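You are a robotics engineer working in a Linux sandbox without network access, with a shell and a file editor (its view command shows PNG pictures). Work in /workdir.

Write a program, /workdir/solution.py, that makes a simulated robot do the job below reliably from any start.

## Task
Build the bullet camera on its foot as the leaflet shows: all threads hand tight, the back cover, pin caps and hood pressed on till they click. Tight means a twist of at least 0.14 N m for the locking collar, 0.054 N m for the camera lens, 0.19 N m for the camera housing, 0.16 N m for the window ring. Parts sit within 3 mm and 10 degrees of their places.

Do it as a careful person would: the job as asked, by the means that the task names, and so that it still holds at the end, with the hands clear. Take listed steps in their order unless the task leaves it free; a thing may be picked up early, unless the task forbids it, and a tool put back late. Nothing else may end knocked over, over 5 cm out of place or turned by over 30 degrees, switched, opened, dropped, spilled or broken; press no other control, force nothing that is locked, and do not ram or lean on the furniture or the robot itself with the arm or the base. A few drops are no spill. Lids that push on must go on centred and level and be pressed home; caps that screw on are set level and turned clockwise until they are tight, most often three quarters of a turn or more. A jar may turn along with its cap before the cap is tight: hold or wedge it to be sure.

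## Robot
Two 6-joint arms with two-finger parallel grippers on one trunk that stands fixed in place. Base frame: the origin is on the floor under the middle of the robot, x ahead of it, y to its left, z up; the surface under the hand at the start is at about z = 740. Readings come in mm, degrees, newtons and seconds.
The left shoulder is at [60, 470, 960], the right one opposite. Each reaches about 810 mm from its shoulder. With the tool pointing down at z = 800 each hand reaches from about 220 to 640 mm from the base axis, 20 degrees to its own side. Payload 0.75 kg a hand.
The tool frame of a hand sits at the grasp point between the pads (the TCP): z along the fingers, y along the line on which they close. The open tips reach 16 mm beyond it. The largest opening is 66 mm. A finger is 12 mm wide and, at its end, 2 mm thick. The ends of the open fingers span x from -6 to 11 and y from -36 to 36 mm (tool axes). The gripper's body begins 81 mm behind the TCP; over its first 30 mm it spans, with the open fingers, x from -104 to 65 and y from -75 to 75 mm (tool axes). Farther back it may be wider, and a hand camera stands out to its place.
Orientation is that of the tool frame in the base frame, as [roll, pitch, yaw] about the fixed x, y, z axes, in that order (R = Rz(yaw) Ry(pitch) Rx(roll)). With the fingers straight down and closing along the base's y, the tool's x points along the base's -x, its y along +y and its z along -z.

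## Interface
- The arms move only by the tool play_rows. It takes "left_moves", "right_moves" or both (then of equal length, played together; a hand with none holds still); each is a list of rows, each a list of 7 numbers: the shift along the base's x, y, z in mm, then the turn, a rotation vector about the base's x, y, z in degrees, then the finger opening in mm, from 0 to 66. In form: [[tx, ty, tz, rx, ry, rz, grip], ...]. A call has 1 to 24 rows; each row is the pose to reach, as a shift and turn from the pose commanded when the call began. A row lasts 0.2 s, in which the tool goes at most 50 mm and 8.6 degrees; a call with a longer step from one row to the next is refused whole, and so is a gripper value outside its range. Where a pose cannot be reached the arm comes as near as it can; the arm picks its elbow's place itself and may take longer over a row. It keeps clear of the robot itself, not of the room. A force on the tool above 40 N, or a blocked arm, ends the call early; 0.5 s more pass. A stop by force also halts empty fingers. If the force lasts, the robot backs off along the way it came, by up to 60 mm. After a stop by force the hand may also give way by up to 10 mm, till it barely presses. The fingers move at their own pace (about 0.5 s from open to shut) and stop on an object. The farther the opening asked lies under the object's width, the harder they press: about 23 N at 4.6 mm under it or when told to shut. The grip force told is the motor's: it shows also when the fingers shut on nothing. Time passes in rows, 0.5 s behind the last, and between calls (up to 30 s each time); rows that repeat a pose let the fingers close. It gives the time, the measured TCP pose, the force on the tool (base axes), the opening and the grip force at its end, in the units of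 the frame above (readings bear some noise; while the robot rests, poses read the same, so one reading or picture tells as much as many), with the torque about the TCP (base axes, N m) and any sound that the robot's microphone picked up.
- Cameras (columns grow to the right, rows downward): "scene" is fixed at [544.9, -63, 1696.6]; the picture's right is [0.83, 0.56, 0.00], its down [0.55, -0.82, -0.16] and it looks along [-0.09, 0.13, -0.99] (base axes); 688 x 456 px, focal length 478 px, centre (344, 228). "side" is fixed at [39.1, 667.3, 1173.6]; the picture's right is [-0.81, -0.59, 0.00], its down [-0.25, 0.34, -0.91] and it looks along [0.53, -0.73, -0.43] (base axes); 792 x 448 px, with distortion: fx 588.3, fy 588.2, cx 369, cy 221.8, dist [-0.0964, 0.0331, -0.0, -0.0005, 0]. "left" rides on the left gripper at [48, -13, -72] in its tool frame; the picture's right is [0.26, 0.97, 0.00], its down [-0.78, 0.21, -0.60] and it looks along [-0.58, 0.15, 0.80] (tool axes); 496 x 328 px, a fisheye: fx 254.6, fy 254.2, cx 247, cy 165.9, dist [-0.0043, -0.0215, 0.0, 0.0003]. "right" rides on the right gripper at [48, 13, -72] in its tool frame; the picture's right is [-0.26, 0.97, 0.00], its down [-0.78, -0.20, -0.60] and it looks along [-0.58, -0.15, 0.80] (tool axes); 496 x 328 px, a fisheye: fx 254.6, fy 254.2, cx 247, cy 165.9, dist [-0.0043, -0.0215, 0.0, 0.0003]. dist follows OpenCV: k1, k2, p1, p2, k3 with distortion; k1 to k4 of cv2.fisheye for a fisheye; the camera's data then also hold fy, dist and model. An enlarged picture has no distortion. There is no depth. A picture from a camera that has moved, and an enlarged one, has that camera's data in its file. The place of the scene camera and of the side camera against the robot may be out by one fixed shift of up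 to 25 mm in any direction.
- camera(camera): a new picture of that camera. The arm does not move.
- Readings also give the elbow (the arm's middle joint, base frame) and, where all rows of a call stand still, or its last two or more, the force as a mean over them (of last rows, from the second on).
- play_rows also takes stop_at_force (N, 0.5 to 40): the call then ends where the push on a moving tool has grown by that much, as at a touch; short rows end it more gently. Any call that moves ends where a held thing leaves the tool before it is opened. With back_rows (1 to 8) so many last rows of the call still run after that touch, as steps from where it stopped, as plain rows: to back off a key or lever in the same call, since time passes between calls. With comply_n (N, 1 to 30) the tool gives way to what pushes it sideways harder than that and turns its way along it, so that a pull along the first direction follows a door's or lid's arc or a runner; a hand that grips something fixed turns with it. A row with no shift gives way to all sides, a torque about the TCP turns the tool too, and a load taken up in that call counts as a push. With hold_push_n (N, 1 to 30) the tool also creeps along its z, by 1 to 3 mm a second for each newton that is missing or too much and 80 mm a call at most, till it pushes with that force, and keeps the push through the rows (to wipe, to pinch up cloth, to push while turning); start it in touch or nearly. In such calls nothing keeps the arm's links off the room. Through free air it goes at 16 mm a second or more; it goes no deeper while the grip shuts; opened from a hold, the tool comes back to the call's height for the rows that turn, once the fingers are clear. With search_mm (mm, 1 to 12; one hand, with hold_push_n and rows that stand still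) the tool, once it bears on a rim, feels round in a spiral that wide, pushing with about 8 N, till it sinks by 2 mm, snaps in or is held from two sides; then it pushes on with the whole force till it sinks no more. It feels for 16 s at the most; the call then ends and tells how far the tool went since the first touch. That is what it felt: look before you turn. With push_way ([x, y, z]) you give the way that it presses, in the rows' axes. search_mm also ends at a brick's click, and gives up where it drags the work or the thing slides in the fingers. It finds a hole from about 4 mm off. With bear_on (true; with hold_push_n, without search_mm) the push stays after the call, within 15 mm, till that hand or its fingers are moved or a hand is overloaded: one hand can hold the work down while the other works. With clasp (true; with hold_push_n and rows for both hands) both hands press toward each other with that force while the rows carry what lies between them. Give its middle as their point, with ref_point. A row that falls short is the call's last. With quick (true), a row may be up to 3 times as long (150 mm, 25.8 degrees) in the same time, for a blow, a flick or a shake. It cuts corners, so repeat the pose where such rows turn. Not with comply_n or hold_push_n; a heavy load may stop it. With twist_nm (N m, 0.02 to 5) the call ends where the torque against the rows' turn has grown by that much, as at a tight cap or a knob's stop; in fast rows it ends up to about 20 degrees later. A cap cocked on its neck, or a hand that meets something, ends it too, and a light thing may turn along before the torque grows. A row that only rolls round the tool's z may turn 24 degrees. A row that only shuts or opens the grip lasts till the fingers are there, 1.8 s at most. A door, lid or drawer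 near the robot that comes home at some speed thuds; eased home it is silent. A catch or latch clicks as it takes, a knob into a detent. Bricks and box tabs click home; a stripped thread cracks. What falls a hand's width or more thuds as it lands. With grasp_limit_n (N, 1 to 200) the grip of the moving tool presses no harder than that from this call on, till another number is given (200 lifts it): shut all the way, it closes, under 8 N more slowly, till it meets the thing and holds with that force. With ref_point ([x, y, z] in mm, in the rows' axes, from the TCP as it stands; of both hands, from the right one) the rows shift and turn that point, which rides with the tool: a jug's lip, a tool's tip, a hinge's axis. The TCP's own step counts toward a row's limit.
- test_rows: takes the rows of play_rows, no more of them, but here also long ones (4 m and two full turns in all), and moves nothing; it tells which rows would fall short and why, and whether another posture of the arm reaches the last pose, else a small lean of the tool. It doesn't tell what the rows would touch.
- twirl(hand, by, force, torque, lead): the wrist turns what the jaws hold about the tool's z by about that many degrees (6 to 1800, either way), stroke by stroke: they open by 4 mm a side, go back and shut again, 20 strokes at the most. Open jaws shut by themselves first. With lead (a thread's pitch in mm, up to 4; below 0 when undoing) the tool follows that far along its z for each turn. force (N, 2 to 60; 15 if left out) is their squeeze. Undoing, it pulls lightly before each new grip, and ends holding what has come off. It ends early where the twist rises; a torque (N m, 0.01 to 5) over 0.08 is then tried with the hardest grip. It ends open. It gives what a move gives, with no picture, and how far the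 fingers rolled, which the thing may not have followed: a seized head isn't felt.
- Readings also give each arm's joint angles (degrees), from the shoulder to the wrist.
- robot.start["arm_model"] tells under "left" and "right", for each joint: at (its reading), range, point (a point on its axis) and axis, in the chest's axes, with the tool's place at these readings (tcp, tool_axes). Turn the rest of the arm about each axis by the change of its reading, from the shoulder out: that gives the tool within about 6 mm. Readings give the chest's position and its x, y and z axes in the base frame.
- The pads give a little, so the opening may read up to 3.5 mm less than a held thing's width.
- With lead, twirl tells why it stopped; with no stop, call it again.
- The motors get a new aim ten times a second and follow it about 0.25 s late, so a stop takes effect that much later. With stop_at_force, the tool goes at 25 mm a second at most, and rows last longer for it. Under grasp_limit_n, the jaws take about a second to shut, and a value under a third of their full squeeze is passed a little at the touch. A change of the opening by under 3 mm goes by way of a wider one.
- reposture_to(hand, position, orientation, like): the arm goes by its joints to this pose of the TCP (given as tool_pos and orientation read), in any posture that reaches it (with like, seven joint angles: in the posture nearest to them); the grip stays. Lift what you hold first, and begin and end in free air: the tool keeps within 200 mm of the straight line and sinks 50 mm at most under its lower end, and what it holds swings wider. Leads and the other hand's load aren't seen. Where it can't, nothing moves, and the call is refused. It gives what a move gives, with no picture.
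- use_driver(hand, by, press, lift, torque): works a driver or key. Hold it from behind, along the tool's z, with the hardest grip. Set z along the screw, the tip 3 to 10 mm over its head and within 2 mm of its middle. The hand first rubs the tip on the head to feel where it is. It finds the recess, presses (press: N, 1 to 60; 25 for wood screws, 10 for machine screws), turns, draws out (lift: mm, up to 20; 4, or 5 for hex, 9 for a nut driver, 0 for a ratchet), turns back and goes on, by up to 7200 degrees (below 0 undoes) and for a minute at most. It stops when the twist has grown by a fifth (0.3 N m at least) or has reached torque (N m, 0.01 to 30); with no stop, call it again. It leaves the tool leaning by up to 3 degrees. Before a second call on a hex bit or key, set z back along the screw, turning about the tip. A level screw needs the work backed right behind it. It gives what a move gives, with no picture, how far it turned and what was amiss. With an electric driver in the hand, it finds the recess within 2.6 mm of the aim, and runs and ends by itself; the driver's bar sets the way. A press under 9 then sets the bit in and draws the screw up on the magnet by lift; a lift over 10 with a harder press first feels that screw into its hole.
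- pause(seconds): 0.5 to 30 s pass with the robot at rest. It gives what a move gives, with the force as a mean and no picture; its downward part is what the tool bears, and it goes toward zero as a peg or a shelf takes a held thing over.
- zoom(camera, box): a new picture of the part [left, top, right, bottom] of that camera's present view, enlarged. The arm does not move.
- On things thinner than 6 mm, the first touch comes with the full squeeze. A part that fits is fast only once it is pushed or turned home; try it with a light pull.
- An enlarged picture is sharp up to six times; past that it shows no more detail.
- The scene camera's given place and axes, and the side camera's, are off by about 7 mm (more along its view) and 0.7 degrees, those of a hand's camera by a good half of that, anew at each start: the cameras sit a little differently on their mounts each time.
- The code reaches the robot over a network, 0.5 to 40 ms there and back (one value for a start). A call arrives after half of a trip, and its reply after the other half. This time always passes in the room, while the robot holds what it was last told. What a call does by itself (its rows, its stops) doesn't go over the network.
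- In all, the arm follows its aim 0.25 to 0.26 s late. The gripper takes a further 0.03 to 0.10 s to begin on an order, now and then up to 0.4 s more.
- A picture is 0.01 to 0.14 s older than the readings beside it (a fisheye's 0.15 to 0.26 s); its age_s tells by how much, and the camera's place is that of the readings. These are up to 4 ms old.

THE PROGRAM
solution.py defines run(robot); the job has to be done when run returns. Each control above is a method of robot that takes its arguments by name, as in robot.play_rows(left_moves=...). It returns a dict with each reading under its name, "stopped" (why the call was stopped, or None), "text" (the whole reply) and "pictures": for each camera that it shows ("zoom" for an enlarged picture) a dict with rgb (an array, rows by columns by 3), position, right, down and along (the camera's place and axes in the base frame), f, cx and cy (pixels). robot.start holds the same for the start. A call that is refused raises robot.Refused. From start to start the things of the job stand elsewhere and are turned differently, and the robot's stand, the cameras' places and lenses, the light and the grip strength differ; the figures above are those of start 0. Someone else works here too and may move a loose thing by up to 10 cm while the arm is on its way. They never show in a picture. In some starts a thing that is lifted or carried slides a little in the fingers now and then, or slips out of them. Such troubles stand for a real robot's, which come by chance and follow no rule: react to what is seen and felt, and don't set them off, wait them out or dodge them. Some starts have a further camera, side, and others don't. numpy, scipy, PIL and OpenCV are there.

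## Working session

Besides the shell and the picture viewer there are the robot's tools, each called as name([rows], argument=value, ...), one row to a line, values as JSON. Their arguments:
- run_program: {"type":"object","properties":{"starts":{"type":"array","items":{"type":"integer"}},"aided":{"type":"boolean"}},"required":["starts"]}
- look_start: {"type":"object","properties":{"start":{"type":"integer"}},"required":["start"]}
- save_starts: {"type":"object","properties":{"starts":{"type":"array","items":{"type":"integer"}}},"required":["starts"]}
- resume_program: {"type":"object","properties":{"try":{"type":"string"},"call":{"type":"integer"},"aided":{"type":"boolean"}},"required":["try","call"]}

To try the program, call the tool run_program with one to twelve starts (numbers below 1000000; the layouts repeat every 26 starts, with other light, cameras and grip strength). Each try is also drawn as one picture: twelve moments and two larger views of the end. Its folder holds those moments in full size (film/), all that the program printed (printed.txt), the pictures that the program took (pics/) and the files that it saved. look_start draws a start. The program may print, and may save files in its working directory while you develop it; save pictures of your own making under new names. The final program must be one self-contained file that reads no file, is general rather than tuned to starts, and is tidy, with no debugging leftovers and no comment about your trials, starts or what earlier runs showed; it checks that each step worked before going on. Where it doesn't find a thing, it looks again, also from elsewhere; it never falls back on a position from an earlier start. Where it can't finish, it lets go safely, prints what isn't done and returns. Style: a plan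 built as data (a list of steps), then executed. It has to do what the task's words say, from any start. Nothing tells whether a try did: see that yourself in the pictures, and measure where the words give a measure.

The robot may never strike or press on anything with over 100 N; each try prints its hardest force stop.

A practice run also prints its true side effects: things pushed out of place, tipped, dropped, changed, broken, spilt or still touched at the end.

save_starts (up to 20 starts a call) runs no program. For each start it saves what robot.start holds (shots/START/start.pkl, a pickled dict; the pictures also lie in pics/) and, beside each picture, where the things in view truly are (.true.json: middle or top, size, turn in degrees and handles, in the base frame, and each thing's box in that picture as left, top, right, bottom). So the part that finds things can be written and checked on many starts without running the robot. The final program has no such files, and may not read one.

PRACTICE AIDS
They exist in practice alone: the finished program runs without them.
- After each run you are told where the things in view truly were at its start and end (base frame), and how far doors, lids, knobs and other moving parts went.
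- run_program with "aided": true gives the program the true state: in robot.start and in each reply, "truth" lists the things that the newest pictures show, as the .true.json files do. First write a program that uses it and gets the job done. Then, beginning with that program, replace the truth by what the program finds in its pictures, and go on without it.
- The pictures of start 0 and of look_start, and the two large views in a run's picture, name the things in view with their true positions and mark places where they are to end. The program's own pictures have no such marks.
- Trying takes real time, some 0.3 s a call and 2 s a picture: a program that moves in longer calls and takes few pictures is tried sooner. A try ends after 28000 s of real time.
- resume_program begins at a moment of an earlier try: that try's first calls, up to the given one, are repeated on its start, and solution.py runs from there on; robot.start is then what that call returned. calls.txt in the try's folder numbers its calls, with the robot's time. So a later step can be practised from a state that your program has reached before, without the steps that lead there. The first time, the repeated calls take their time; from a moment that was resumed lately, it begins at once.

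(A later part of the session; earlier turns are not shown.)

```bash
cd /workdir; cat src/h_arm.py src/i_bench.py src/j_planning.py
```

```text
# ---------------------------------------------------------------- one arm

PLAY = np.array([0.31, 0.88, 0.45, 0.14, 0.11, 0.29])   # how far friction lets each joint trail its aim
DROOP = np.array([0, 0.165, 0.19, 0.5, 0.5, 0])         # degrees of sag for each N m
GIVE = np.array([0.165, 0.165, 0.19, 0.5, 0.5, 1.0])
GRIND = np.array([7, 24, 9, 2, 2, 1.3])
SPREAD, DOUBT, EFFORT, LIMIT, SLACK, TWIST, UPRIGHT = 0.45, 0.1 * PLAY, 0.03, 0.07, 0.06, 0.05, 1.3
CHANCE = np.vstack([np.zeros(6), np.random.default_rng(0).normal(size=(400, 6))])


class Trouble(Exception):
    """A step did not work out."""


class Lost(Trouble):
    """A part is not where it was thought to be."""


class Arm:
    """Moves one arm in the kit's frame, allowing for the sag and the play of its joints."""

    def __init__(self, robot, hand):
        self.robot, self.hand, self.side = robot, hand, 1 if hand == "left" else -1
        self.shoulder = pose((60, 470 * self.side, 960))
        self.heard = ""
        self.note(robot.start)
        self.lens = robot.start["pictures"][hand]
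        self.mount0 = inv(self.read) @ inv(self.shoulder) @ camera_pose(self.lens)
        self.model = Calibration(self.side, self.shoulder, self.mount0)
        self.command = forward(self.q - self.sag(self.q), self.side)[0]
        self.park = inverse(inv(self.shoulder) @ tool_pose((330, 440 * self.side, 1020), 0, 0), self.side)
        self.opening = WIDEST
        self.held, self.hold = None, None   # the part in the fingers, and its pose in the tool's frame

    def note(self, reply):
        self.reply = reply
        self.heard += reply.get("heard") or ""
        R = Rotation.from_euler("xyz", self.reading("orientation"), degrees=True).as_matrix()
        self.read = inv(self.shoulder) @ pose(self.reading("tool_pos"), R)
        self.q = inverse(self.read, self.side)
        self.joints = self.reading("joint angles")[[0, 1, 3, 4, 5, 6]]
        self.width = float(self.reading("grip_width"))

    def reading(self, name):
        return np.array(self.reply[f"{self.hand}_{name}"], float)

    def sag(self, q):
        return DROOP * loads(q, self.side)

    @property
    def T(self):
        return self.model.tool(self.q)

    @property
    def lead(self):
        """How far each joint's aim is ahead of the joint, its sag aside."""
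        return inverse(self.command, self.side) - self.joints + self.sag(self.joints)

    def assume(self, lead):
        """Take these for the joints' leads, and the command that goes with them for the present one."""
        self.command = forward(self.joints - self.sag(self.joints) + lead, self.side)[0]

    def play(self, commands, **options):
        """Play commanded poses (from the shoulder) as rows."""
        poses = []
        for A, B in zip([self.command, *commands], commands):
            step = gap(A, B)
            count = int(max(norm(step[:3]) / 48, norm(step[3:]) / 8.3)) + 1
            poses += [nudged(A, step * (i + 1) / count) for i in range(count)]
        for first in range(0, len(poses), 24):
            rows = [[*map(float, gap(self.command, T)), float(self.opening)] for T in poses[first:first + 24]]
            self.note(self.robot.play_rows(**{f"{self.hand}_moves": rows}, **options))
            self.command = poses[first:first + 24][-1]
            if self.reply["stopped"]:
                self.assume(np.zeros(6))
            if self.held and (self.width < KINDS[self.held.kind].width - 5 or "left the tool" in (self.reply["stopped"] or "")):
                part, self.held = self.held, None
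                raise Lost(f"the {part.kind} left the fingers")
            if self.reply["stopped"]:
                raise Trouble(f"the {self.hand} arm was stopped")

    def shift(self, *steps, **options):
        """Rows that only shift, each given from the present command in the kit's axes."""
        self.play([pose(self.model.base[:3, :3].T @ step) @ self.command for step in steps], **options)

    def grip(self, opening, **options):
        self.opening = opening
        self.play([self.command], **options)

    def close(self, squeeze):
        self.grip(0, grasp_limit_n=squeeze)

    def aims(self, path, lead):
        """Commands that take the joints along a path, each pulled through its play; and the last leads."""
        aims = []
        for before, q in zip([self.q, *path], path):
            lead = np.clip(lead + 6 * (q - before), -PLAY, PLAY)
            aims.append(q - self.sag(q) + lead)
        return list(forward(np.array(aims), self.side)[0]), lead

    def follow(self, path, pace=1.0):
        """Go through free air along a path of joint readings, gathering speed and losing it gently."""
        path = np.array([self.q, *path])
        dense = np.vstack([np.linspace(a, b, 12, endpoint=False) for a, b in zip(path, path[1:])] + [path[-1:]])
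        poses = forward(dense, self.side)[0]
        steps = np.array([gap(A, B) for A, B in zip(poses, poses[1:])])
        lengths = np.maximum(norm(steps[:, :3], axis=1) / 34, norm(steps[:, 3:], axis=1) / 6.5)
        way = np.r_[0, np.cumsum(lengths + 1e-9)]
        count = int(np.ceil(way[-1] / pace)) + 2
        speed = np.minimum(np.minimum(np.arange(1, count + 1), np.arange(count, 0, -1)), 3)
        marks = np.cumsum(speed) / speed.sum() * way[-1]
        rows = np.stack([np.interp(marks, way, joint) for joint in dense.T], 1)
        commands, lead = self.aims(list(rows), np.clip(self.lead, -PLAY, PLAY))
        commands[-2] = commands[-2] @ turn(z=2 * self.side * np.copysign(1, lead[5]))  # too small a last turn is ignored
        self.play(commands)
        self.assume(np.where(np.abs(lead) < PLAY, np.clip(self.lead, -PLAY, PLAY), lead))

    def glide(self, goal, pace=1.0):
        """Go through free air on a straight line."""
        start = self.T
        step = gap(start, goal)
        count = int(norm(step[:3]) / 8) + 1
        self.follow([self.model.joints(nudged(start, step * (i + 1) / count)) for i in range(count)], pace)

    def miss(self, goal, point=GRIP):
        return goal - apply(self.T, point)

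    def nudge(self, goal, point=GRIP, band=(-0.5, 0.5), free=True, touching=False):
        """One small shift, chosen so that with the joints' play a point of the tool comes nearest the goal.

        Any height within the band round the goal will do. In free air the joints' answer corrects their
        leads; in touch, what they have beyond their play is taken to bear on the work.
        """
        T, axes, places = forward(self.q, self.side)
        moves = np.radians(np.cross(axes, apply(T, point) - places)) @ self.model.base[:3, :3].T
        per_mm = np.linalg.inv(np.c_[moves, axes])[:3]
        lead = np.clip(self.lead, -PLAY, PLAY) if touching else self.lead
        leads = lead + SPREAD * (CHANCE[:32, :3] @ per_mm) + CHANCE[32:64] * DOUBT
        miss = self.miss(goal, point) - UP * ((self.lead - lead) @ moves)[2]
        wanted = miss + UP * np.clip(-miss[2], *band)
        ways = np.array(list(itertools.product((-1, 0, 1), repeat=3)))
        seeds = (ways * (PLAY[:3] + np.abs(wanted @ per_mm)[:3]) - lead[:3]) @ np.linalg.inv(per_mm[:, :3])
        for spread in (2, 1.2, 0.6, 0.25):
            shifts = (seeds[:, None] + spread * CHANCE[:400 // len(seeds), :3] * (1, 1, 2)).reshape(-1, 3)
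            pulled = leads + (shifts @ per_mm)[:, None]
            moved = pulled - np.clip(pulled, -PLAY, PLAY)
            off = moved @ moves - miss
            off[..., 2] = UPRIGHT * (off[..., 2] - np.clip(off[..., 2], *band))
            costs = (np.square(off).sum(2) + EFFORT * np.square(moved).sum(2)).mean(1)
            costs += TWIST * np.square((moved @ axes).mean(1)).sum(1)
            costs += SLACK * np.square(np.minimum(pulled[..., 1].mean(1) - PLAY[1] + 0.2, 0))
            seeds = shifts[np.argsort(costs)[:max(1, len(seeds) // 4)]]
        before = self.joints
        self.shift(seeds[0], seeds[0])
        if free:
            self.recall_leads(self.joints - before)
        return self.miss(goal, point)

    def recall_leads(self, moved):
        """In free air, a joint that has just moved trails its aim by its play, and none trails it by more."""
        likely = np.where(np.abs(moved) > 0.15, np.sign(moved) * PLAY, np.clip(self.lead, -PLAY, PLAY))
        self.assume(likely + np.clip(0.65 * (self.lead - likely), -LIMIT, LIMIT))

    def settle(self, goal, point=GRIP, across=0.4, band=(-1, 1), tries=14):
        """Nudge till the point is that near the goal sideways, and within the band in height."""
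        for i in range(tries + 1):
            miss = self.miss(goal, point)
            if norm(miss[:2]) < across * (1 + 0.06 * i) and band[0] - 0.03 * i < -miss[2] < band[1] + 0.03 * i:
                dbg("settled", i, -miss)
                return True
            if i < tries:
                self.nudge(goal, point, np.add(band, (0.5, -0.5)))
        dbg("unsettled", -miss)
        return False

    def lower(self, goal, point=GRIP, sweep=0.0, tries=3):
        """Come down to the goal, feeling sweep to all sides where it sticks; returns the height that is left."""
        left, stalls = -self.miss(goal, point)[2], 0
        across = np.degrees(np.arctan2(*self.T[1::-1, 1]))
        top = lowest = left
        for i in range(int(left / 1.2) + 2 * tries + 2):
            if left < 0.7 or stalls > tries:
                break
            aside = sweep * rot(UP * (across + 160 * stalls))[:, 0] * (stalls > 0)
            depth = 1.3 + 1.5 * stalls / tries if stalls else min(left, 2.5)
            before, joints = left, self.joints
            self.nudge(goal + aside + UP * (left - depth), point, (-1, 0), free=False, touching=stalls > 0)
            left = -self.miss(goal, point)[2]
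            starting = i < 4 and left > top - 0.8
            if starting or left > lowest + 0.7 or before - left > depth + 0.5:
                self.recall_leads(self.joints - joints)
            dbg("lower", stalls, -self.miss(goal, point), self.reading("force"))
            stalls = 0 if starting or lowest - left > 0.35 + 0.2 * (stalls > 0) else stalls + 1
            lowest = min(lowest, left)
        return left

    def bearing(self, q, force, point=GRIP):
        """The command under which the arm stays at q and pushes down with that force."""
        T, axes, places = forward(q, self.side)
        torque = (axes * np.cross(apply(T, point) - places, -0.001 * force * UP)).sum(1)
        return forward(q - self.sag(q) + GIVE * torque + PLAY * np.tanh(torque / (0.02 * GRIND)), self.side)[0]

    def view(self, around=None, size=40.0):
        """A picture of the hand's camera, enlarged round a point of the kit's frame if one is given."""
        if around is None:
            picture = self.robot.camera(camera=self.hand)["pictures"][self.hand]
        else:
            lens = self.lens
            point = apply(inv(self.T @ self.model.mount), around)
            limits = np.array(lens["rgb"].shape[1::-1])
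            half = float(np.clip(lens["f"] * size / norm(point), 28, limits.min() / 2))
            middle = np.clip(project(lens, point), half, limits - half)
            box = [float(v) for v in (*(middle - half), *(middle + half))]
            picture = self.robot.zoom(camera=self.hand, box=box)["pictures"]["zoom"]
        self.read = inv(self.shoulder) @ camera_pose(picture) @ inv(self.mount0)
        self.q = inverse(self.read, self.side)
        view = View(picture, self.T @ self.model.mount, [(gripper_shape(round(self.width + bool(self.held)), 0.6), self.T)])
        view.q, view.width = self.q, self.width
        return view

    def skeleton(self, q):
        """Points along the forearm and in the gripper, at each of these joint readings."""
        T, _, places = forward(q, self.side)
        forearm = np.linspace(places[..., 2, :], places[..., 3, :], 6, axis=-2)
        return apply(self.model.base, np.concatenate([forearm, apply_all(T, GRIPPER_CORE)], -2))

    def sight_fingers(self):
        """Learn from the fingers' edges how the camera sits on the gripper."""
        view = self.view(apply(self.T, (0, 0, -2)), 50)
        view.screens, shape, mount = [], finger_edges(self.width), self.model.mount
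        doubt = self.model.covariance[18:, 18:] + np.diag([1, 1, 1, 0.1, 0.1, 0.1]) ** 2
        found = []
        for depth in (0, -5, 5, -10, 10):
            view.T = mount @ lift(depth)
            found.append(locate(view, shape, doubt, 14, (12, 9, 6, 4, 3, 2.5, 2, 2)))
            if found[-1].share > 0.8:
                break
        best = max(found, key=lambda f: f.share)
        if best.share > 0.55:
            self.model.mounts_seen.append((best.T, best.weight / 2))
            self.model.learn()
        return best
# ---------------------------------------------------------------- what lies on the table

@dataclass(frozen=True)
class Kind:
    height: float                           # where on its axis the fingers take it
    width: float                            # how wide it is there
    colours: str
    symmetry: int = 0                       # in how many turns it fits; 0 for any
    count: int = 1
    lying: float = 90                       # how far it is tilted when it has fallen over

    @property
    def shades(self):
        return [COLOURS.index(name) for name in self.colours.split()]


KINDS = {
    "power": Kind(-0.5, 44.6, "green yellow", 1), "sensor": Kind(-0.5, 44.6, "blue", 1),
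    "infrared": Kind(-0.5, 44.6, "red", 1), "seal": Kind(1, 56, "orange red"),
    "cover": Kind(36.5, 49.4, "white", 2, lying=112), "housing": Kind(42, 56, "white"), "hood": Kind(19, 62, "white", 1),
    "window": Kind(12.5, 56, "dark"), "lens": Kind(21.5, 16, "dark"), "collar": Kind(7, 29.8, "dark white"),
    "cap": Kind(8.5, 9, "yellow", count=2), "spacer": Kind(7.5, 9, "white", count=4),
}


@dataclass(eq=False)
class Part:
    kind: str
    T: np.ndarray
    fitted: bool = False
    quality: float = 1.0                    # how well the pictures bore out its pose

    @property
    def shape(self):
        return SHAPES[self.kind]

    @property
    def points(self):
        return apply(self.T, cloud(self.kind))

    @property
    def middle(self):
        return apply(self.T, UP * length(self.kind) / 2)


@functools.lru_cache(None)
def cloud(kind, step=1.2):
    return SHAPES[kind].surface(step, slice(1, None) if kind == "kit" else slice(None))


def length(kind):
    return cloud(kind)[:, 2].max()


def ground(points, margin=0):
    """The height of the mat or the table at those points."""
    lows, highs = np.transpose(MAT)
    return np.where(((lows - margin < points[..., :2]) & (points[..., :2] < highs + margin)).all(-1), 0.0, TABLE)


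class Terrain:
    """The height of everything on the table, on a 1 mm grid in the kit's frame."""

    CORNER, SIZE = np.array([-420, -620]), np.array([800, 1240])
    MARGINS = (1, 3, 6, 12)

    def __init__(self, parts, clutter=None):
        self.heights = np.full(self.SIZE, TABLE, np.float32) if clutter is None else clutter.copy()
        (x0, y0), (x1, y1) = np.transpose(MAT) - self.CORNER
        self.heights[x0:x1 + 1, y0:y1 + 1] = 0
        for points in [cloud("kit"), cloud("stands")] + [part.points for part in parts]:
            np.maximum.at(self.heights, self.cells(points), points[:, 2])
        self.widened = {}

    def cells(self, points):
        cells = np.clip(np.rint(points[..., :2] - self.CORNER).astype(int), 0, self.SIZE - 1)
        return cells[..., 0], cells[..., 1]

    def above(self, points, margin):
        """How high the points are over all that lies within margin of them."""
        if margin not in self.widened:
            disc = cv2.getStructuringElement(cv2.MORPH_ELLIPSE, (2 * margin + 1,) * 2)
            self.widened[margin] = cv2.dilate(self.heights, disc)
        return points[..., 2] - self.widened[margin][self.cells(points)]

    def room(self, poses, opening):
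        """For each tool pose: the widest of the margins that the gripper keeps, or 0."""
        fingers, body = (apply_all(poses, points) for points in gripper_points(opening))
        room = np.zeros(len(poses))
        for margin in self.MARGINS:
            wide = max(6, margin)
            free = (self.above(fingers, margin).min(1) > 0.4) & (self.above(body, wide).min(1) > 2 + margin / 2)
            room[free] = margin
        return room
# ---------------------------------------------------------------- choosing grasps

TILTS, YAWS = np.arange(-55, 126, 5), np.arange(0, 360, 10)
TURNS = np.array([[grasp_pose(0, yaw, tilt) for yaw in YAWS] for tilt in TILTS])
TIPS = np.array([(-1.1, 0, 15), (8.7, 0, 15)])


def strain(arm, poses):
    """How awkward tool poses are for an arm; infinite where it cannot take them."""
    q = arm.model.joints(poses)
    spare = np.minimum(q - LOWEST, HIGHEST - q)
    cost = (np.maximum(1 - spare / (22, 22, 32, 70, 25, 30), 0) ** 2 * (3, 3, 5, 4, 4, 3)).sum(-1)
    return np.where((spare > 4).all(-1), cost + (q[..., 3] / 70) ** 2, np.inf)


def opening_for(kind, spare=13):
    return int(min(WIDEST, round(KINDS[kind].width + spare)))


def grasps(kind, T):
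    """Tool poses, by tilt and yaw, that hold a part at T with the fingertips clear of the ground."""
    poses = T @ lift(KINDS[kind].height) @ TURNS
    lowest = (TIPS @ poses[..., 2, :3, None])[..., 0].min(-1) + poses[..., 2, 3]
    poses[..., 2, 3] += np.clip(ground(apply(T, UP * KINDS[kind].height), -4) + 1.4 - lowest, 0, 4.5)
    return poses


def leeway(kind, T, poses):
    """How far back from those poses the fingers come and go, if the part at T nearly fills them."""
    return unit(np.cross(T[:3, 2], poses[..., :3, 1])) * 22 * (KINDS[kind].width > WIDEST - 6)


def hold_costs(arms, kind, T, terrain, rise, opening):
    """For each arm, tilt and yaw: the cost of holding a part at T, and of rising from there."""
    poses = grasps(kind, T)
    costs = np.array([np.maximum(strain(arm, poses), 0.5 * strain(arm, lift(rise) @ poses)) for arm in arms])
    lean = np.degrees(np.arccos(np.clip(-poses[..., 2, 2], -1, 1)))
    costs += np.where(lean < 58, (lean / 38) ** 2, np.inf)
    possible = np.isfinite(costs).any(0)
    poses = poses[possible]
    room = terrain.room(poses, opening)
    if leeway(kind, T, poses).any():
        poses[:, :3, 3] += leeway(kind, T, poses)
        room = np.minimum(room, terrain.room(poses, opening))
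    costs[:, possible] += np.where(room > 0, np.interp(room, Terrain.MARGINS, (6, 2, 0.6, 0)), np.inf)
    return costs


def cheapest_leg(start, end, symmetry):
    """The best way to carry between two cost tables: its cost, the grasp, and its yaw at the end."""
    period = len(YAWS) // symmetry if symmetry else 1
    ends = end.reshape(*end.shape[:2], -1, period)
    total = start + np.tile(ends.min(2), len(YAWS) // period)
    arm, tilt, yaw = np.unravel_index(total.argmin(), total.shape)
    return total[arm, tilt, yaw], (arm, tilt, yaw), ends[arm, tilt, :, yaw % period].argmin() * period + yaw % period


def within_reach(arm, T):
    """T, drawn in towards the shoulder if the arm would be stretched too far."""
    for _ in range(40):
        if arm.model.joints(T)[2] > LOWEST[2] + 4:
            break
        T = pose(4 * unit((arm.model.base - T)[:3, 3] * (1, 1, 0))) @ T
    return T


def route(arm, goal, terrain, load):
    """Joint readings along the lowest way to a tool pose that passes well over everything."""
    points = np.vstack([*gripper_points(int(arm.opening)), load])[::3]
    ends = arm.T, goal
    for level in np.arange(min(T[2, 3] for T in ends), 300, 20):
        rises = [max(least, level - T[2, 3]) for least, T in zip((0, 12), ends)]
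        ups = [[arm.model.joints(within_reach(arm, lift(z) @ T)) for z in np.linspace(0, rise, int(rise / 15) + 2)]
               for rise, T in zip(rises, ends)]
        swept = apply_all(arm.model.tool(np.linspace(ups[0][-1], ups[1][-1], 16)), points)
        away = max(norm(swept[0, :, :2] - swept[-1, :, :2], axis=1))
        if away < 8 or terrain.above(swept, 12).min() > 14:
            break
    return ups[0][1:] + ups[1][::-1]


def clearance(arm, path, other, poses):
    """How near one arm comes to the other, each at any of its list of joint readings."""
    return cdist(arm.skeleton(np.array(path)).reshape(-1, 3), other.skeleton(np.array(poses)).reshape(-1, 3)).min()


def eye_pose(arm, point, distance, yaw, dip, tilt):
    """The tool's pose from which its camera sees the point, looking towards yaw and down by dip."""
    T = tool_pose((0, 0, 0), yaw, tilt)
    return pose(point - distance * rot(UP * yaw) @ rot((0, dip, 0))[:, 0] - apply(T, arm.model.mount[:3, 3])) @ T


def heading(arm, point):
    return np.degrees(np.arctan2(*(point - arm.model.base[:3, 3])[1::-1]))
```

```bash
cd /workdir; cat src/j_seeing.py src/k_handling.py
```

```text
# ---------------------------------------------------------------- finding the kit and its parts

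def find_mat(views):
    """The kit's pose in the base frame: where the mat's outline takes in most blue and least wood."""
    xs, ys = np.meshgrid(np.arange(0, 1100, 5), np.arange(-800, 800, 5), indexing="ij")
    points, votes = np.dstack([xs, ys, 0 * xs + 750]), np.zeros(xs.shape, np.float32)
    for view in views:
        pixels = view.pixels(points)
        r, g, b = np.moveaxis(view.sample(view.rgb, pixels) + 10.0, -1, 0)
        votes += view.within(pixels) * (1.0 * ((b > 1.3 * r) & (b > 1.1 * g) & (b > 80)) - ((r > 1.3 * b) & (r > 90)))
    options = []
    for yaw in range(-40, 41, 2):
        local = (np.dstack(np.meshgrid(*[np.arange(-400, 401, 5)] * 2, [0], indexing="ij")) @ rot(UP * yaw)).T
        inside = np.all([(low < v) & (v < high) for v, (low, high) in zip(local, MAT)], 0).T
        scores = cv2.filter2D(votes, -1, inside.astype(np.float32), borderType=cv2.BORDER_CONSTANT)
        options.append((scores.max() - 2 * abs(yaw), yaw, scores.argmax()))
    score, yaw, cell = max(options)
    if score < 2000:
        raise Trouble("the kit's mat is not in sight")
    return pose(points.reshape(-1, 3)[cell]) @ turn(z=yaw)


PALETTE = {
    "mat": [(105, 155, 183), (68, 106, 130)], "wood": [(185, 147, 104), (125, 96, 64)],
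    "white": [(235, 230, 215), (150, 146, 135), (150, 168, 175)], "dark": [(35, 37, 38), (72, 74, 74), (58, 72, 84)],
    "yellow": [(220, 195, 70), (140, 115, 30)], "orange": [(220, 130, 70), (150, 80, 40)],
    "red": [(160, 60, 62), (200, 125, 130)], "green": [(60, 130, 70), (120, 165, 120)],
    "blue": [(50, 70, 150), (120, 128, 195)],
}
COLOURS = list(PALETTE)


def tint(rgb):
    r, g, b = np.moveaxis(np.log(rgb, dtype=np.float32), -1, 0)
    return np.stack([r - b, 2.5 * g - 1.25 * (r + b), 0.5 * g], -1)


@functools.lru_cache(40)
def colour_map(view):
    """For each pixel, the index of the nearest colour of the palette, with the mat as the light's gauge."""
    rgb = cv2.GaussianBlur(view.rgb + np.float32(10), (0, 0), 0.7)
    r, g, b = np.moveaxis(rgb, -1, 0)
    mat = rgb[(b > 1.4 * r) & (b > 1.05 * g) & (g > 1.2 * r) & (b > 110)]
    if len(mat) > 3000:
        rgb = rgb * (PALETTE["mat"][0] / np.median(mat, 0))
    names, samples = zip(*[(i, sample) for i, name in enumerate(COLOURS) for sample in PALETTE[name]])
    colours = np.take(np.uint8(names), cdist(tint(rgb).reshape(-1, 3), tint(samples)).argmin(1)).reshape(r.shape)
    fringes = cv2.morphologyEx(np.uint8(colours == COLOURS.index("white")), cv2.MORPH_TOPHAT, np.ones((4, 4)))
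    return np.where(fringes, COLOURS.index("mat"), colours)


GRID = np.stack(np.meshgrid(np.arange(-276, 232, 2.0), np.arange(-470, 472, 2.0), 0, indexing="ij"), -1)[:, :, 0]
FIXTURES = (np.abs(GRID[..., 0] + 35) > 225) | np.any([(np.abs(GRID[..., :2] - at) < half).all(-1) for at, half, _ in NESTS], 0)


def disc(radius):
    return cv2.getStructuringElement(cv2.MORPH_ELLIPSE, (2 * int(radius / 2) + 1,) * 2)


def colour_shares(views, height):
    """For each place of the grid, at that height over the ground: the share of the pictures that show each colour."""
    points = GRID + UP * (ground(GRID) + height)[..., None]
    votes = np.zeros((*GRID.shape[:2], len(COLOURS)), np.float32)
    for view in views:
        shown = cv2.resize(np.uint8(view.shows(points[1::3, 1::3])), GRID.shape[1::-1], interpolation=cv2.INTER_NEAREST)
        pixels = view.pixels(points)
        i, j = np.nonzero(cv2.erode(shown, disc(4)) & view.within(pixels))
        u, v = np.rint(pixels[i, j]).astype(int).T
        votes[i, j, colour_map(view)[v, u]] += (200 / norm(points[i, j] - view.T[:3, 3], axis=1)) ** 2
    return votes / (votes.sum(2, keepdims=True) + 0.05)


def find_clutter(shares, parts, size):
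    """Where things of over that size, which are no parts, stand beside the mat."""
    bare = cv2.blur(shares[..., COLOURS.index("wood")], (3, 3)) > 0.3
    other = ~bare & (ground(GRID, 8) < 0) & (GRID[..., 0] > MAT[0][0] - 30) & ~footprints(parts, 8)
    return cv2.morphologyEx(np.uint8(other), cv2.MORPH_OPEN, disc(size / 2)) > 0


def footprints(parts, margin):
    covered = np.zeros(GRID.shape[:2], np.uint8)
    for part in parts:
        cv2.fillConvexPoly(covered, cv2.convexHull(np.int32(np.rint((part.points - GRID[0, 0])[::7, 1::-1] / 2))), 1)
    return cv2.dilate(covered, disc(margin)) > 0


def seeds(kind, shares, taken):
    """The likeliest places for a part: blobs of its colours that do not run on to both sides."""
    radius, scores = KINDS[kind].width / 2, []
    shades = KINDS[kind].shades + [COLOURS.index("dark")] * (kind in ("housing", "hood"))
    steps = [np.rint(rot(UP * a)[:2, 0] * (radius + 2)).astype(int) for a in range(0, 180, 30)]
    for layer in shares[:1 + (length(kind) > 15) + (length(kind) > 40)]:
        own = cv2.filter2D(layer[..., shades].sum(2) * ~taken, -1, np.float32(disc(radius) / disc(radius).sum()))
        beside = [np.minimum(np.roll(own, step, (0, 1)), np.roll(own, -step, (0, 1))) for step in steps]
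        scores.append(own - np.max(beside, 0))
    scores = np.max(scores, 0) * ~taken
    peaks = np.nonzero((scores >= cv2.dilate(scores, disc(0.6 * radius + 6))) & (scores > 0.08))
    return GRID[peaks][np.argsort(-scores[peaks])]


def postures(kind):
    """The ways in which a part may stand, lean or lie."""
    rings = [(0, 1), (12, 8), (24, 12), (36, 16), (48, 16), (KINDS[kind].lying, 20)]
    if KINDS[kind].width < 20:
        rings = [(0, 1), (25, 6), (90, 9)] if kind == "spacer" else [(0, 1), (25, 6), (90, 18), (180, 1)]
    return [rot(rot(UP * (180 if kind == "spacer" and tilt == 90 else 360) * i / count)[:, 0] * tilt)
            for tilt, count in rings for i in range(count)]


def rested(kind, R, places):
    """The origins of a part that is turned by R and rests on the ground with its middle over those places."""
    points = (cloud(kind, 1 + KINDS[kind].width // 10) - UP * length(kind) / 2) @ R.T
    points = points[points[:, 2] < points[:, 2].min() - TABLE]
    heights = (ground(places[:, None] + points) - points[:, 2]).max(1)
    return np.c_[places[:, :2], heights] - R[:, 2] * length(kind) / 2


def match(kind, views, R, origins, others, blur, handicaps=0.0):
    """Of the poses with these origins, the one whose edges best suit the pictures; and its score."""
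    T, scores, total = pose(origins.mean(0), R), np.zeros(len(origins)), 0.3
    middle = R[:, 2] * length(kind) / 2
    for view in views:
        points, tangents, _ = view.edges_of(SHAPES[kind], T, others)
        if len(points) >= 10:
            some = slice(None, None, len(points) // 80 + 1)
            pixels, normals = view.normals(apply(T, points[some]), tangents[some] @ R.T)
            shifts = view.pixels(origins + middle) - view.pixels(T[:3, 3] + middle)
            scores += edge_scores(view, pixels, normals, shifts, blur)
            total += 1
    scores = scores / total - handicaps
    return scores.max(), pose(origins[scores.argmax()], R)


def colour_share(kind, views, T):
    """How much of the part's shape at T has the part's colours in the pictures."""
    points = cloud(kind, 1 + KINDS[kind].width // 10)
    points = apply(T, points + 2 * unit(UP * length(kind) / 2 - points))
    hits = []
    for view in views:
        u, v = np.rint(view.pixels(points[view.shows(points)])).astype(int).T
        hits += list(np.isin(colour_map(view)[v, u], KINDS[kind].shades))
    return np.mean(hits) if hits else 0.0


def polish(kind, views, T, shift, tilt, others):
    """Fit a part from T, which is that far out in place and tilt; returns how well it fits, from 0 to 1, and its pose."""
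    shape, symmetry = SHAPES[kind], KINDS[kind].symmetry
    middle = pose(apply(T, UP * length(kind) / 2))
    sigma = spread((*shift, 0.01, 0.01, 0.01), T, middle) + spread((0, 0, 0, tilt, tilt, 6 if symmetry else 0), T, pose(middle[:3, 3], T[:3, :3]))
    found = fit(shape, views, T, sigma, 0, others, reaches=(6, 4, 3, 2, 2))
    if symmetry:
        turned = max((match(kind, views, found.T[:3, :3] @ rot(UP * yaw), found.T[None, :3, 3], others, 1.5)
                      for yaw in range(0, 360 // symmetry, 10)), key=lambda option: option[0])[1]
        found = fit(shape, views, turned, sigma, 0, others, reaches=(4, 3, 2, 2))
    dbg("polished", kind, found, T, views)
    return found.share * min(1.0, 0.25 + colour_share(kind, views, found.T)), found.T


def examine(kind, views, place, reach, turns, parts):
    """The best pose of a part near that place, in any of those postures; and how well it fits, from 0 to 1."""
    ticks = np.arange(-reach, reach + 0.1, 0.8 + reach / 12)
    places = place + np.array([(x, y, 0) for x in ticks for y in ticks if np.hypot(x, y) <= reach + 1])
    around = place + UP * ground(place) + np.vstack([cloud(kind, 12), UP])
    views = sorted(views, key=lambda view: -view.shows(around).mean() ** 2 * view.scale(place))[:5]
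    others = [(p.shape, p.T) for p in parts if norm(p.middle - place) < 90]
    blur = float(np.clip(np.round(1.2 * views[0].scale(place)), 2, 5))
    options = sorted((match(kind, views[:4], R, rested(kind, R, places), (), blur) for R in turns), key=lambda o: -o[0])
    results = [(0.0, options[0][1])]
    for score, T in options[:4]:
        if score > 0.17:
            quality, free = polish(kind, views, T, (3, 3, 1.5), 5, others)
            results.append((quality - 0.05 * (1 + (KINDS[kind].width < 20) + (free[2, 2] < -0.5)), free))
            for start in (T, free):
                if angle(start[:3, 2], UP) < 5 + 150 / KINDS[kind].width:
                    level = swing(start[:3, 2], UP) @ start[:3, :3]
                    origin = rested(kind, level, apply(start, [UP * length(kind) / 2]))[0]
                    results.append(polish(kind, views, pose(origin, level), (2, 2, 0.2), 0, others))
    return max(results, key=lambda result: result[0])


def find_parts(views, parts, kinds):
    """Look for one more part for each of the kinds listed; returns those that were found, and the clutter."""
    shares = [colour_shares(views, height) for height in (5, 15, 32)]
    kinds, found = list(kinds), []
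    for small, thorough in itertools.product((False, True), repeat=2):
        for kind in KINDS:
            if kind in kinds and small == (KINDS[kind].width < 20):
                known = parts + found
                clutter = np.uint8(find_clutter(shares[0], known, 60 if small else 120))
                taken = FIXTURES | footprints(known, 4) | (cv2.dilate(clutter, disc(6)) > 0)
                places = seeds(kind, shares, taken)[:(4 if thorough else 8) + 4 * kinds.count(kind)]
                turns = postures(kind)[:None if thorough else 1]
                reach = 4 + 0.35 * KINDS[kind].width
                results = [examine(kind, views, place, reach, turns, known) for place in places]
                for quality, T in sorted(results, key=lambda result: -result[0]):
                    part = Part(kind, T, quality=quality)
                    apart = all(cdist(part.points[::9], p.points[::9]).min() > 0.5 and norm(p.middle - part.middle) > 8 for p in parts + found)
                    if kind in kinds and quality > (0.35 if thorough else 0.7) and apart:
                        kinds.remove(kind)
                        found.append(part)
    return found, find_clutter(shares[0], parts + found, 60)
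# ---------------------------------------------------------------- handling parts

@dataclass
class Leg:
    """One carry: the arm, its tool's pose at the start, and the pose in which the part is to end."""
    cost: float
    arm: Arm
    tool: np.ndarray
    goal: np.ndarray


class Bench:
    """The two arms and what is known of the things before them."""

    def __init__(self, robot):
        self.robot = robot
        self.arms = [Arm(robot, hand) for hand in ("left", "right")]
        self.parts = []
        self.clutter = None
        self.site = pose()                  # where the foot stands

    def resting(self, *without):
        return [p for p in self.parts if p not in without and all(p is not arm.held for arm in self.arms)]

    def terrain(self, *without):
        return Terrain(self.resting(*without), self.clutter)

    def screens(self, *parts, reach=110):
        """What may hide those parts."""
        for arm in self.arms:
            if arm.held:
                arm.held.T = arm.T @ arm.hold
        return [(p.shape, p.T) for p in self.parts if p not in parts and norm(p.middle - parts[-1].middle) < reach]

    # ---- moving

    def other(self, arm):
        return self.arms[arm is self.arms[0]]

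    def travel(self, arm, goal, polite=False):
        """Go over everything to a pose of the tool; unless polite, have the other arm get out of the way."""
        load = apply(arm.hold, cloud(arm.held.kind, 4)) if arm.held else np.zeros((0, 3))
        path, other = route(arm, goal, self.terrain(), load), self.other(arm)
        swept = np.vstack([np.linspace(a, b, 2 + int(np.abs(b - a).max() / 5)) for a, b in zip([arm.q, *path], path)])
        if not polite and clearance(arm, swept, other, [other.q]) < 115:
            self.park(other)
        arm.follow(path)

    def park(self, arm):
        if np.abs(arm.q - arm.park).max() > 4:
            self.travel(arm, arm.model.tool(arm.park), polite=True)

    def watch(self, arm, poses):
        """Have the other hand look at the foot from the side, clear of this arm at those poses of its tool."""
        other, point, work = self.other(arm), self.site[:3, 3] + 85 * UP, arm.model.joints(np.array(poses))
        options = np.array(list(itertools.product((270, 300, 330), (0, -12, -24, 12), (17, 23, 29), (10, 20, 30))))
        eyes = np.array([eye_pose(other, point, distance, heading(other, point) + other.side * yaw, dip, tilt)
                         for distance, yaw, dip, tilt in options])
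        joints = other.model.joints(eyes)
        costs = strain(other, eyes) + np.abs(options - (270, 0, 17, 30)) @ (0.01, 0.03, 0.06, 0.02)
        costs += (np.abs(joints - other.q).max(1) > 4) + 20 * (self.terrain().room(lift(-12) @ eyes, int(WIDEST)) < 12)
        for i in np.argsort(costs)[:np.isfinite(costs).sum()]:
            if clearance(other, [joints[i]], arm, work) > 125:
                if np.abs(joints[i] - other.q).max() > 4:
                    other.opening = WIDEST
                    self.travel(other, eyes[i], polite=True)
                return
        self.park(other)

    # ---- measuring

    def look_at(self, arm, point, size):
        arm.shift(np.zeros(3))
        return arm.view(point, size)

    def measure(self, part, views, sigma, search):
        return fit(part.shape, views, part.T, sigma, search, self.screens(part))

    def measure_held(self, arm, views):
        """Find from pictures how the part sits in the fingers; returns how far it was from the last belief."""
        part, symmetry = arm.held, KINDS[arm.held.kind].symmetry
        others, pads = self.screens(part), arm.T @ pose(GRIP)
        found = fit(part.shape, views, part.T, spread((0.8, 0.3, 0.8, 0.8, 2, 0.8), part.T, pads), 2, others)
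        for slide, pivot in ((3, 0), (0, 12), (0, -12), (6, 0), (3, 8), (3, -8), (0, 25), (0, -25)):
            if found.share < 0.7:
                T = lift(-slide) @ pads @ turn(y=pivot) @ inv(pads) @ part.T
                again = fit(part.shape, views, T, spread((2.5, 0.4, 2.5, 2, 8, 2), T, pads), 3, others)
                found = again if again.share > found.share + 0.04 else found
        dbg("held", part.kind, found, part.T, views)
        if found.share < 0.35:
            raise Trouble(f"the {part.kind} does not sit in the fingers as it should")
        if not symmetry:
            found.T[:3, :3] = swing(part.T[:3, 2], found.T[:3, 2]) @ part.T[:3, :3]
        change = gap(part.T, found.T)
        part.T, arm.hold = found.T, inv(arm.T) @ found.T
        return change

    # ---- choosing the way

    def free_spots(self, part, terrain):
        """Places on the mat, within reach of both arms, with the most room round them."""
        between = np.mean([arm.model.base[:2, 3] for arm in self.arms], 0)
        xs, ys = np.meshgrid(np.arange(MAT[0][0] + 40, -50, 8), between[1] + np.arange(-130, 131, 8))
        spots = np.c_[xs.ravel(), ys.ravel(), 0 * xs.ravel()]
        room = cv2.distanceTransform((terrain.heights < 1).astype(np.uint8), cv2.DIST_L2, 5)[terrain.cells(spots)]
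        room -= KINDS[part.kind].width / 2
        scores = np.minimum(room, 45) - 0.12 * np.abs(spots[:, 1] - between[1]) - 0.03 * spots[:, 0]
        chosen = []
        for i in np.argsort(-scores):
            if len(chosen) < 2 and room[i] > 10 and all(norm(spots[i] - spot) > 50 for spot in chosen):
                chosen.append(spots[i])
        return chosen

    def plan(self, part, target, finish, detour=5.0):
        """The next carry on the way to the target pose, where finish is the table of costs."""
        kind, symmetry, terrain = part.kind, KINDS[part.kind].symmetry, self.terrain(part)

        def costs_at(T):
            return hold_costs(self.arms, kind, T, terrain, length(kind) - KINDS[kind].height + 25, opening_for(kind))

        def leg(end, goal, further=0.0):
            cost, (arm, tilt, yaw), last = cheapest_leg(start, end, symmetry)
            return Leg(cost + further, self.arms[arm], grasps(kind, part.T)[tilt, yaw], goal @ turn(z=YAWS[last] - YAWS[yaw]))

        start = costs_at(part.T)
        legs = [leg(finish, target)]
        if legs[0].cost > finish.min() + detour + 1:
            for spot in self.free_spots(part, terrain):
                table = costs_at(pose(spot))
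                rests = [(pose(spot) @ turn(z=YAWS[i]), np.roll(table, -i, -1)) for i in range(len(YAWS) if symmetry else 1)]
                if kind in ("spacer", "cap", "lens") and part.T[2, 2] < 0.5:
                    for arm in self.arms:
                        T = pose(spot + UP * KINDS[kind].width / 2, swing(UP, unit((arm.model.base[:3, 3] - spot) * (1, 1, 0))))
                        rests.append((T, costs_at(T)))
                legs += [leg(table, T, detour + cheapest_leg(table, finish, symmetry)[0]) for T, table in rests]
        best = min(legs, key=lambda leg: leg.cost)
        dbg("plan", kind, legs[0].cost, best)
        if not np.isfinite(best.cost):
            raise Trouble(f"no hand can bring the {kind} to its place")
        return best, best is legs[0]

    # ---- taking and leaving

    def pick(self, part, leg):
        """Take the part as the leg says; returns False if a closer look shows it elsewhere."""
        arm, kind, grasp = leg.arm, KINDS[part.kind], inv(part.T) @ leg.tool
        over = part.points[:, 2].max() - apply(leg.tool, GRIP)[2] + 6
        arm.opening = opening_for(part.kind)
        self.travel(arm, lift(over + 10) @ leg.tool)
        view = self.look_at(arm, part.middle, 14 + 0.55 * max(kind.width, length(part.kind)))
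        before = part.T
        self.refine(part, view)
        change = gap(before, part.T)
        if norm(change[:3]) > 6 or norm(change[3:]) > 8:
            return False
        tool = part.T @ grasp
        point = apply(tool, GRIP)
        back = leeway(part.kind, part.T, tool)
        if back.any():
            arm.glide(pose(back + UP * (over + 3)) @ tool)
            arm.glide(pose(back + UP * 4) @ tool)
            arm.settle(point + back + UP, across=0.6)
            for share in (0.7, 0.45, 0.2):
                arm.nudge(point + share * back + UP)
        elif arm.opening - kind.width < 11:
            arm.glide(lift(over + 3) @ tool)
            arm.settle(point + UP * over, across=0.6, band=(-1.5, 3))
            arm.lower(point + 3 * UP)
        else:
            arm.glide(lift(4) @ tool)
        if arm.settle(point, across=0.8, band=(-0.9, 0.9)):
            arm.close(FULL)
            dbg("closed", arm.width)
        if not kind.width - 4 < arm.width < kind.width + 1:
            self.withdraw(arm, part, 13, over + 10)
            return False
        arm.held, arm.hold = part, inv(arm.T) @ part.T
        arm.hold[1, 3] -= apply(arm.hold, UP * kind.height)[1]
        arm.glide(within_reach(arm, lift(20) @ arm.T))
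        return True

    def refine(self, part, view):
        free = KINDS[part.kind].symmetry > 0
        found = self.measure(part, [view], (3, 3, 0.7, 0.5, 0.5, 4 if free else 0.01), 6)
        dbg("seen", part.kind, found, part.T, [view])
        part.T = found.T

    def withdraw(self, arm, part, spare, rise):
        """Open the fingers to that much over the part's width, and take them away from it."""
        arm.grip(opening_for(part.kind, spare))
        tool, back = arm.T, leeway(part.kind, part.T, arm.T)
        for share in (0.3, 0.6, 1) if back.any() else ():
            arm.nudge(apply(tool, GRIP) + share * back)
        arm.glide(within_reach(arm, pose(back + rise * UP) @ tool))

    def let_go(self, arm, spare, rise):
        part, arm.held = arm.held, None
        part.T = arm.T @ arm.hold
        self.withdraw(arm, part, spare, rise)

    def set_down(self, arm, goal):
        part = arm.held
        self.travel(arm, lift(14) @ goal @ inv(arm.hold))
        middle = apply(arm.T @ arm.hold, UP * length(part.kind) / 2)
        self.measure_held(arm, [self.look_at(arm, middle, 16 + 0.55 * max(KINDS[part.kind].width, length(part.kind)))])
        arm.glide(lift(5) @ goal @ inv(arm.hold))
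        point = arm.hold[:3, 3]
        arm.lower(np.r_[apply(arm.T, point)[:2], goal[2, 3]], point)
        self.let_go(arm, 16, length(part.kind) - KINDS[part.kind].height + 15)
        part.T = pose((*part.T[:2, 3], goal[2, 3]), swing(part.T[:3, 2], goal[:3, 2]) @ part.T[:3, :3])
```

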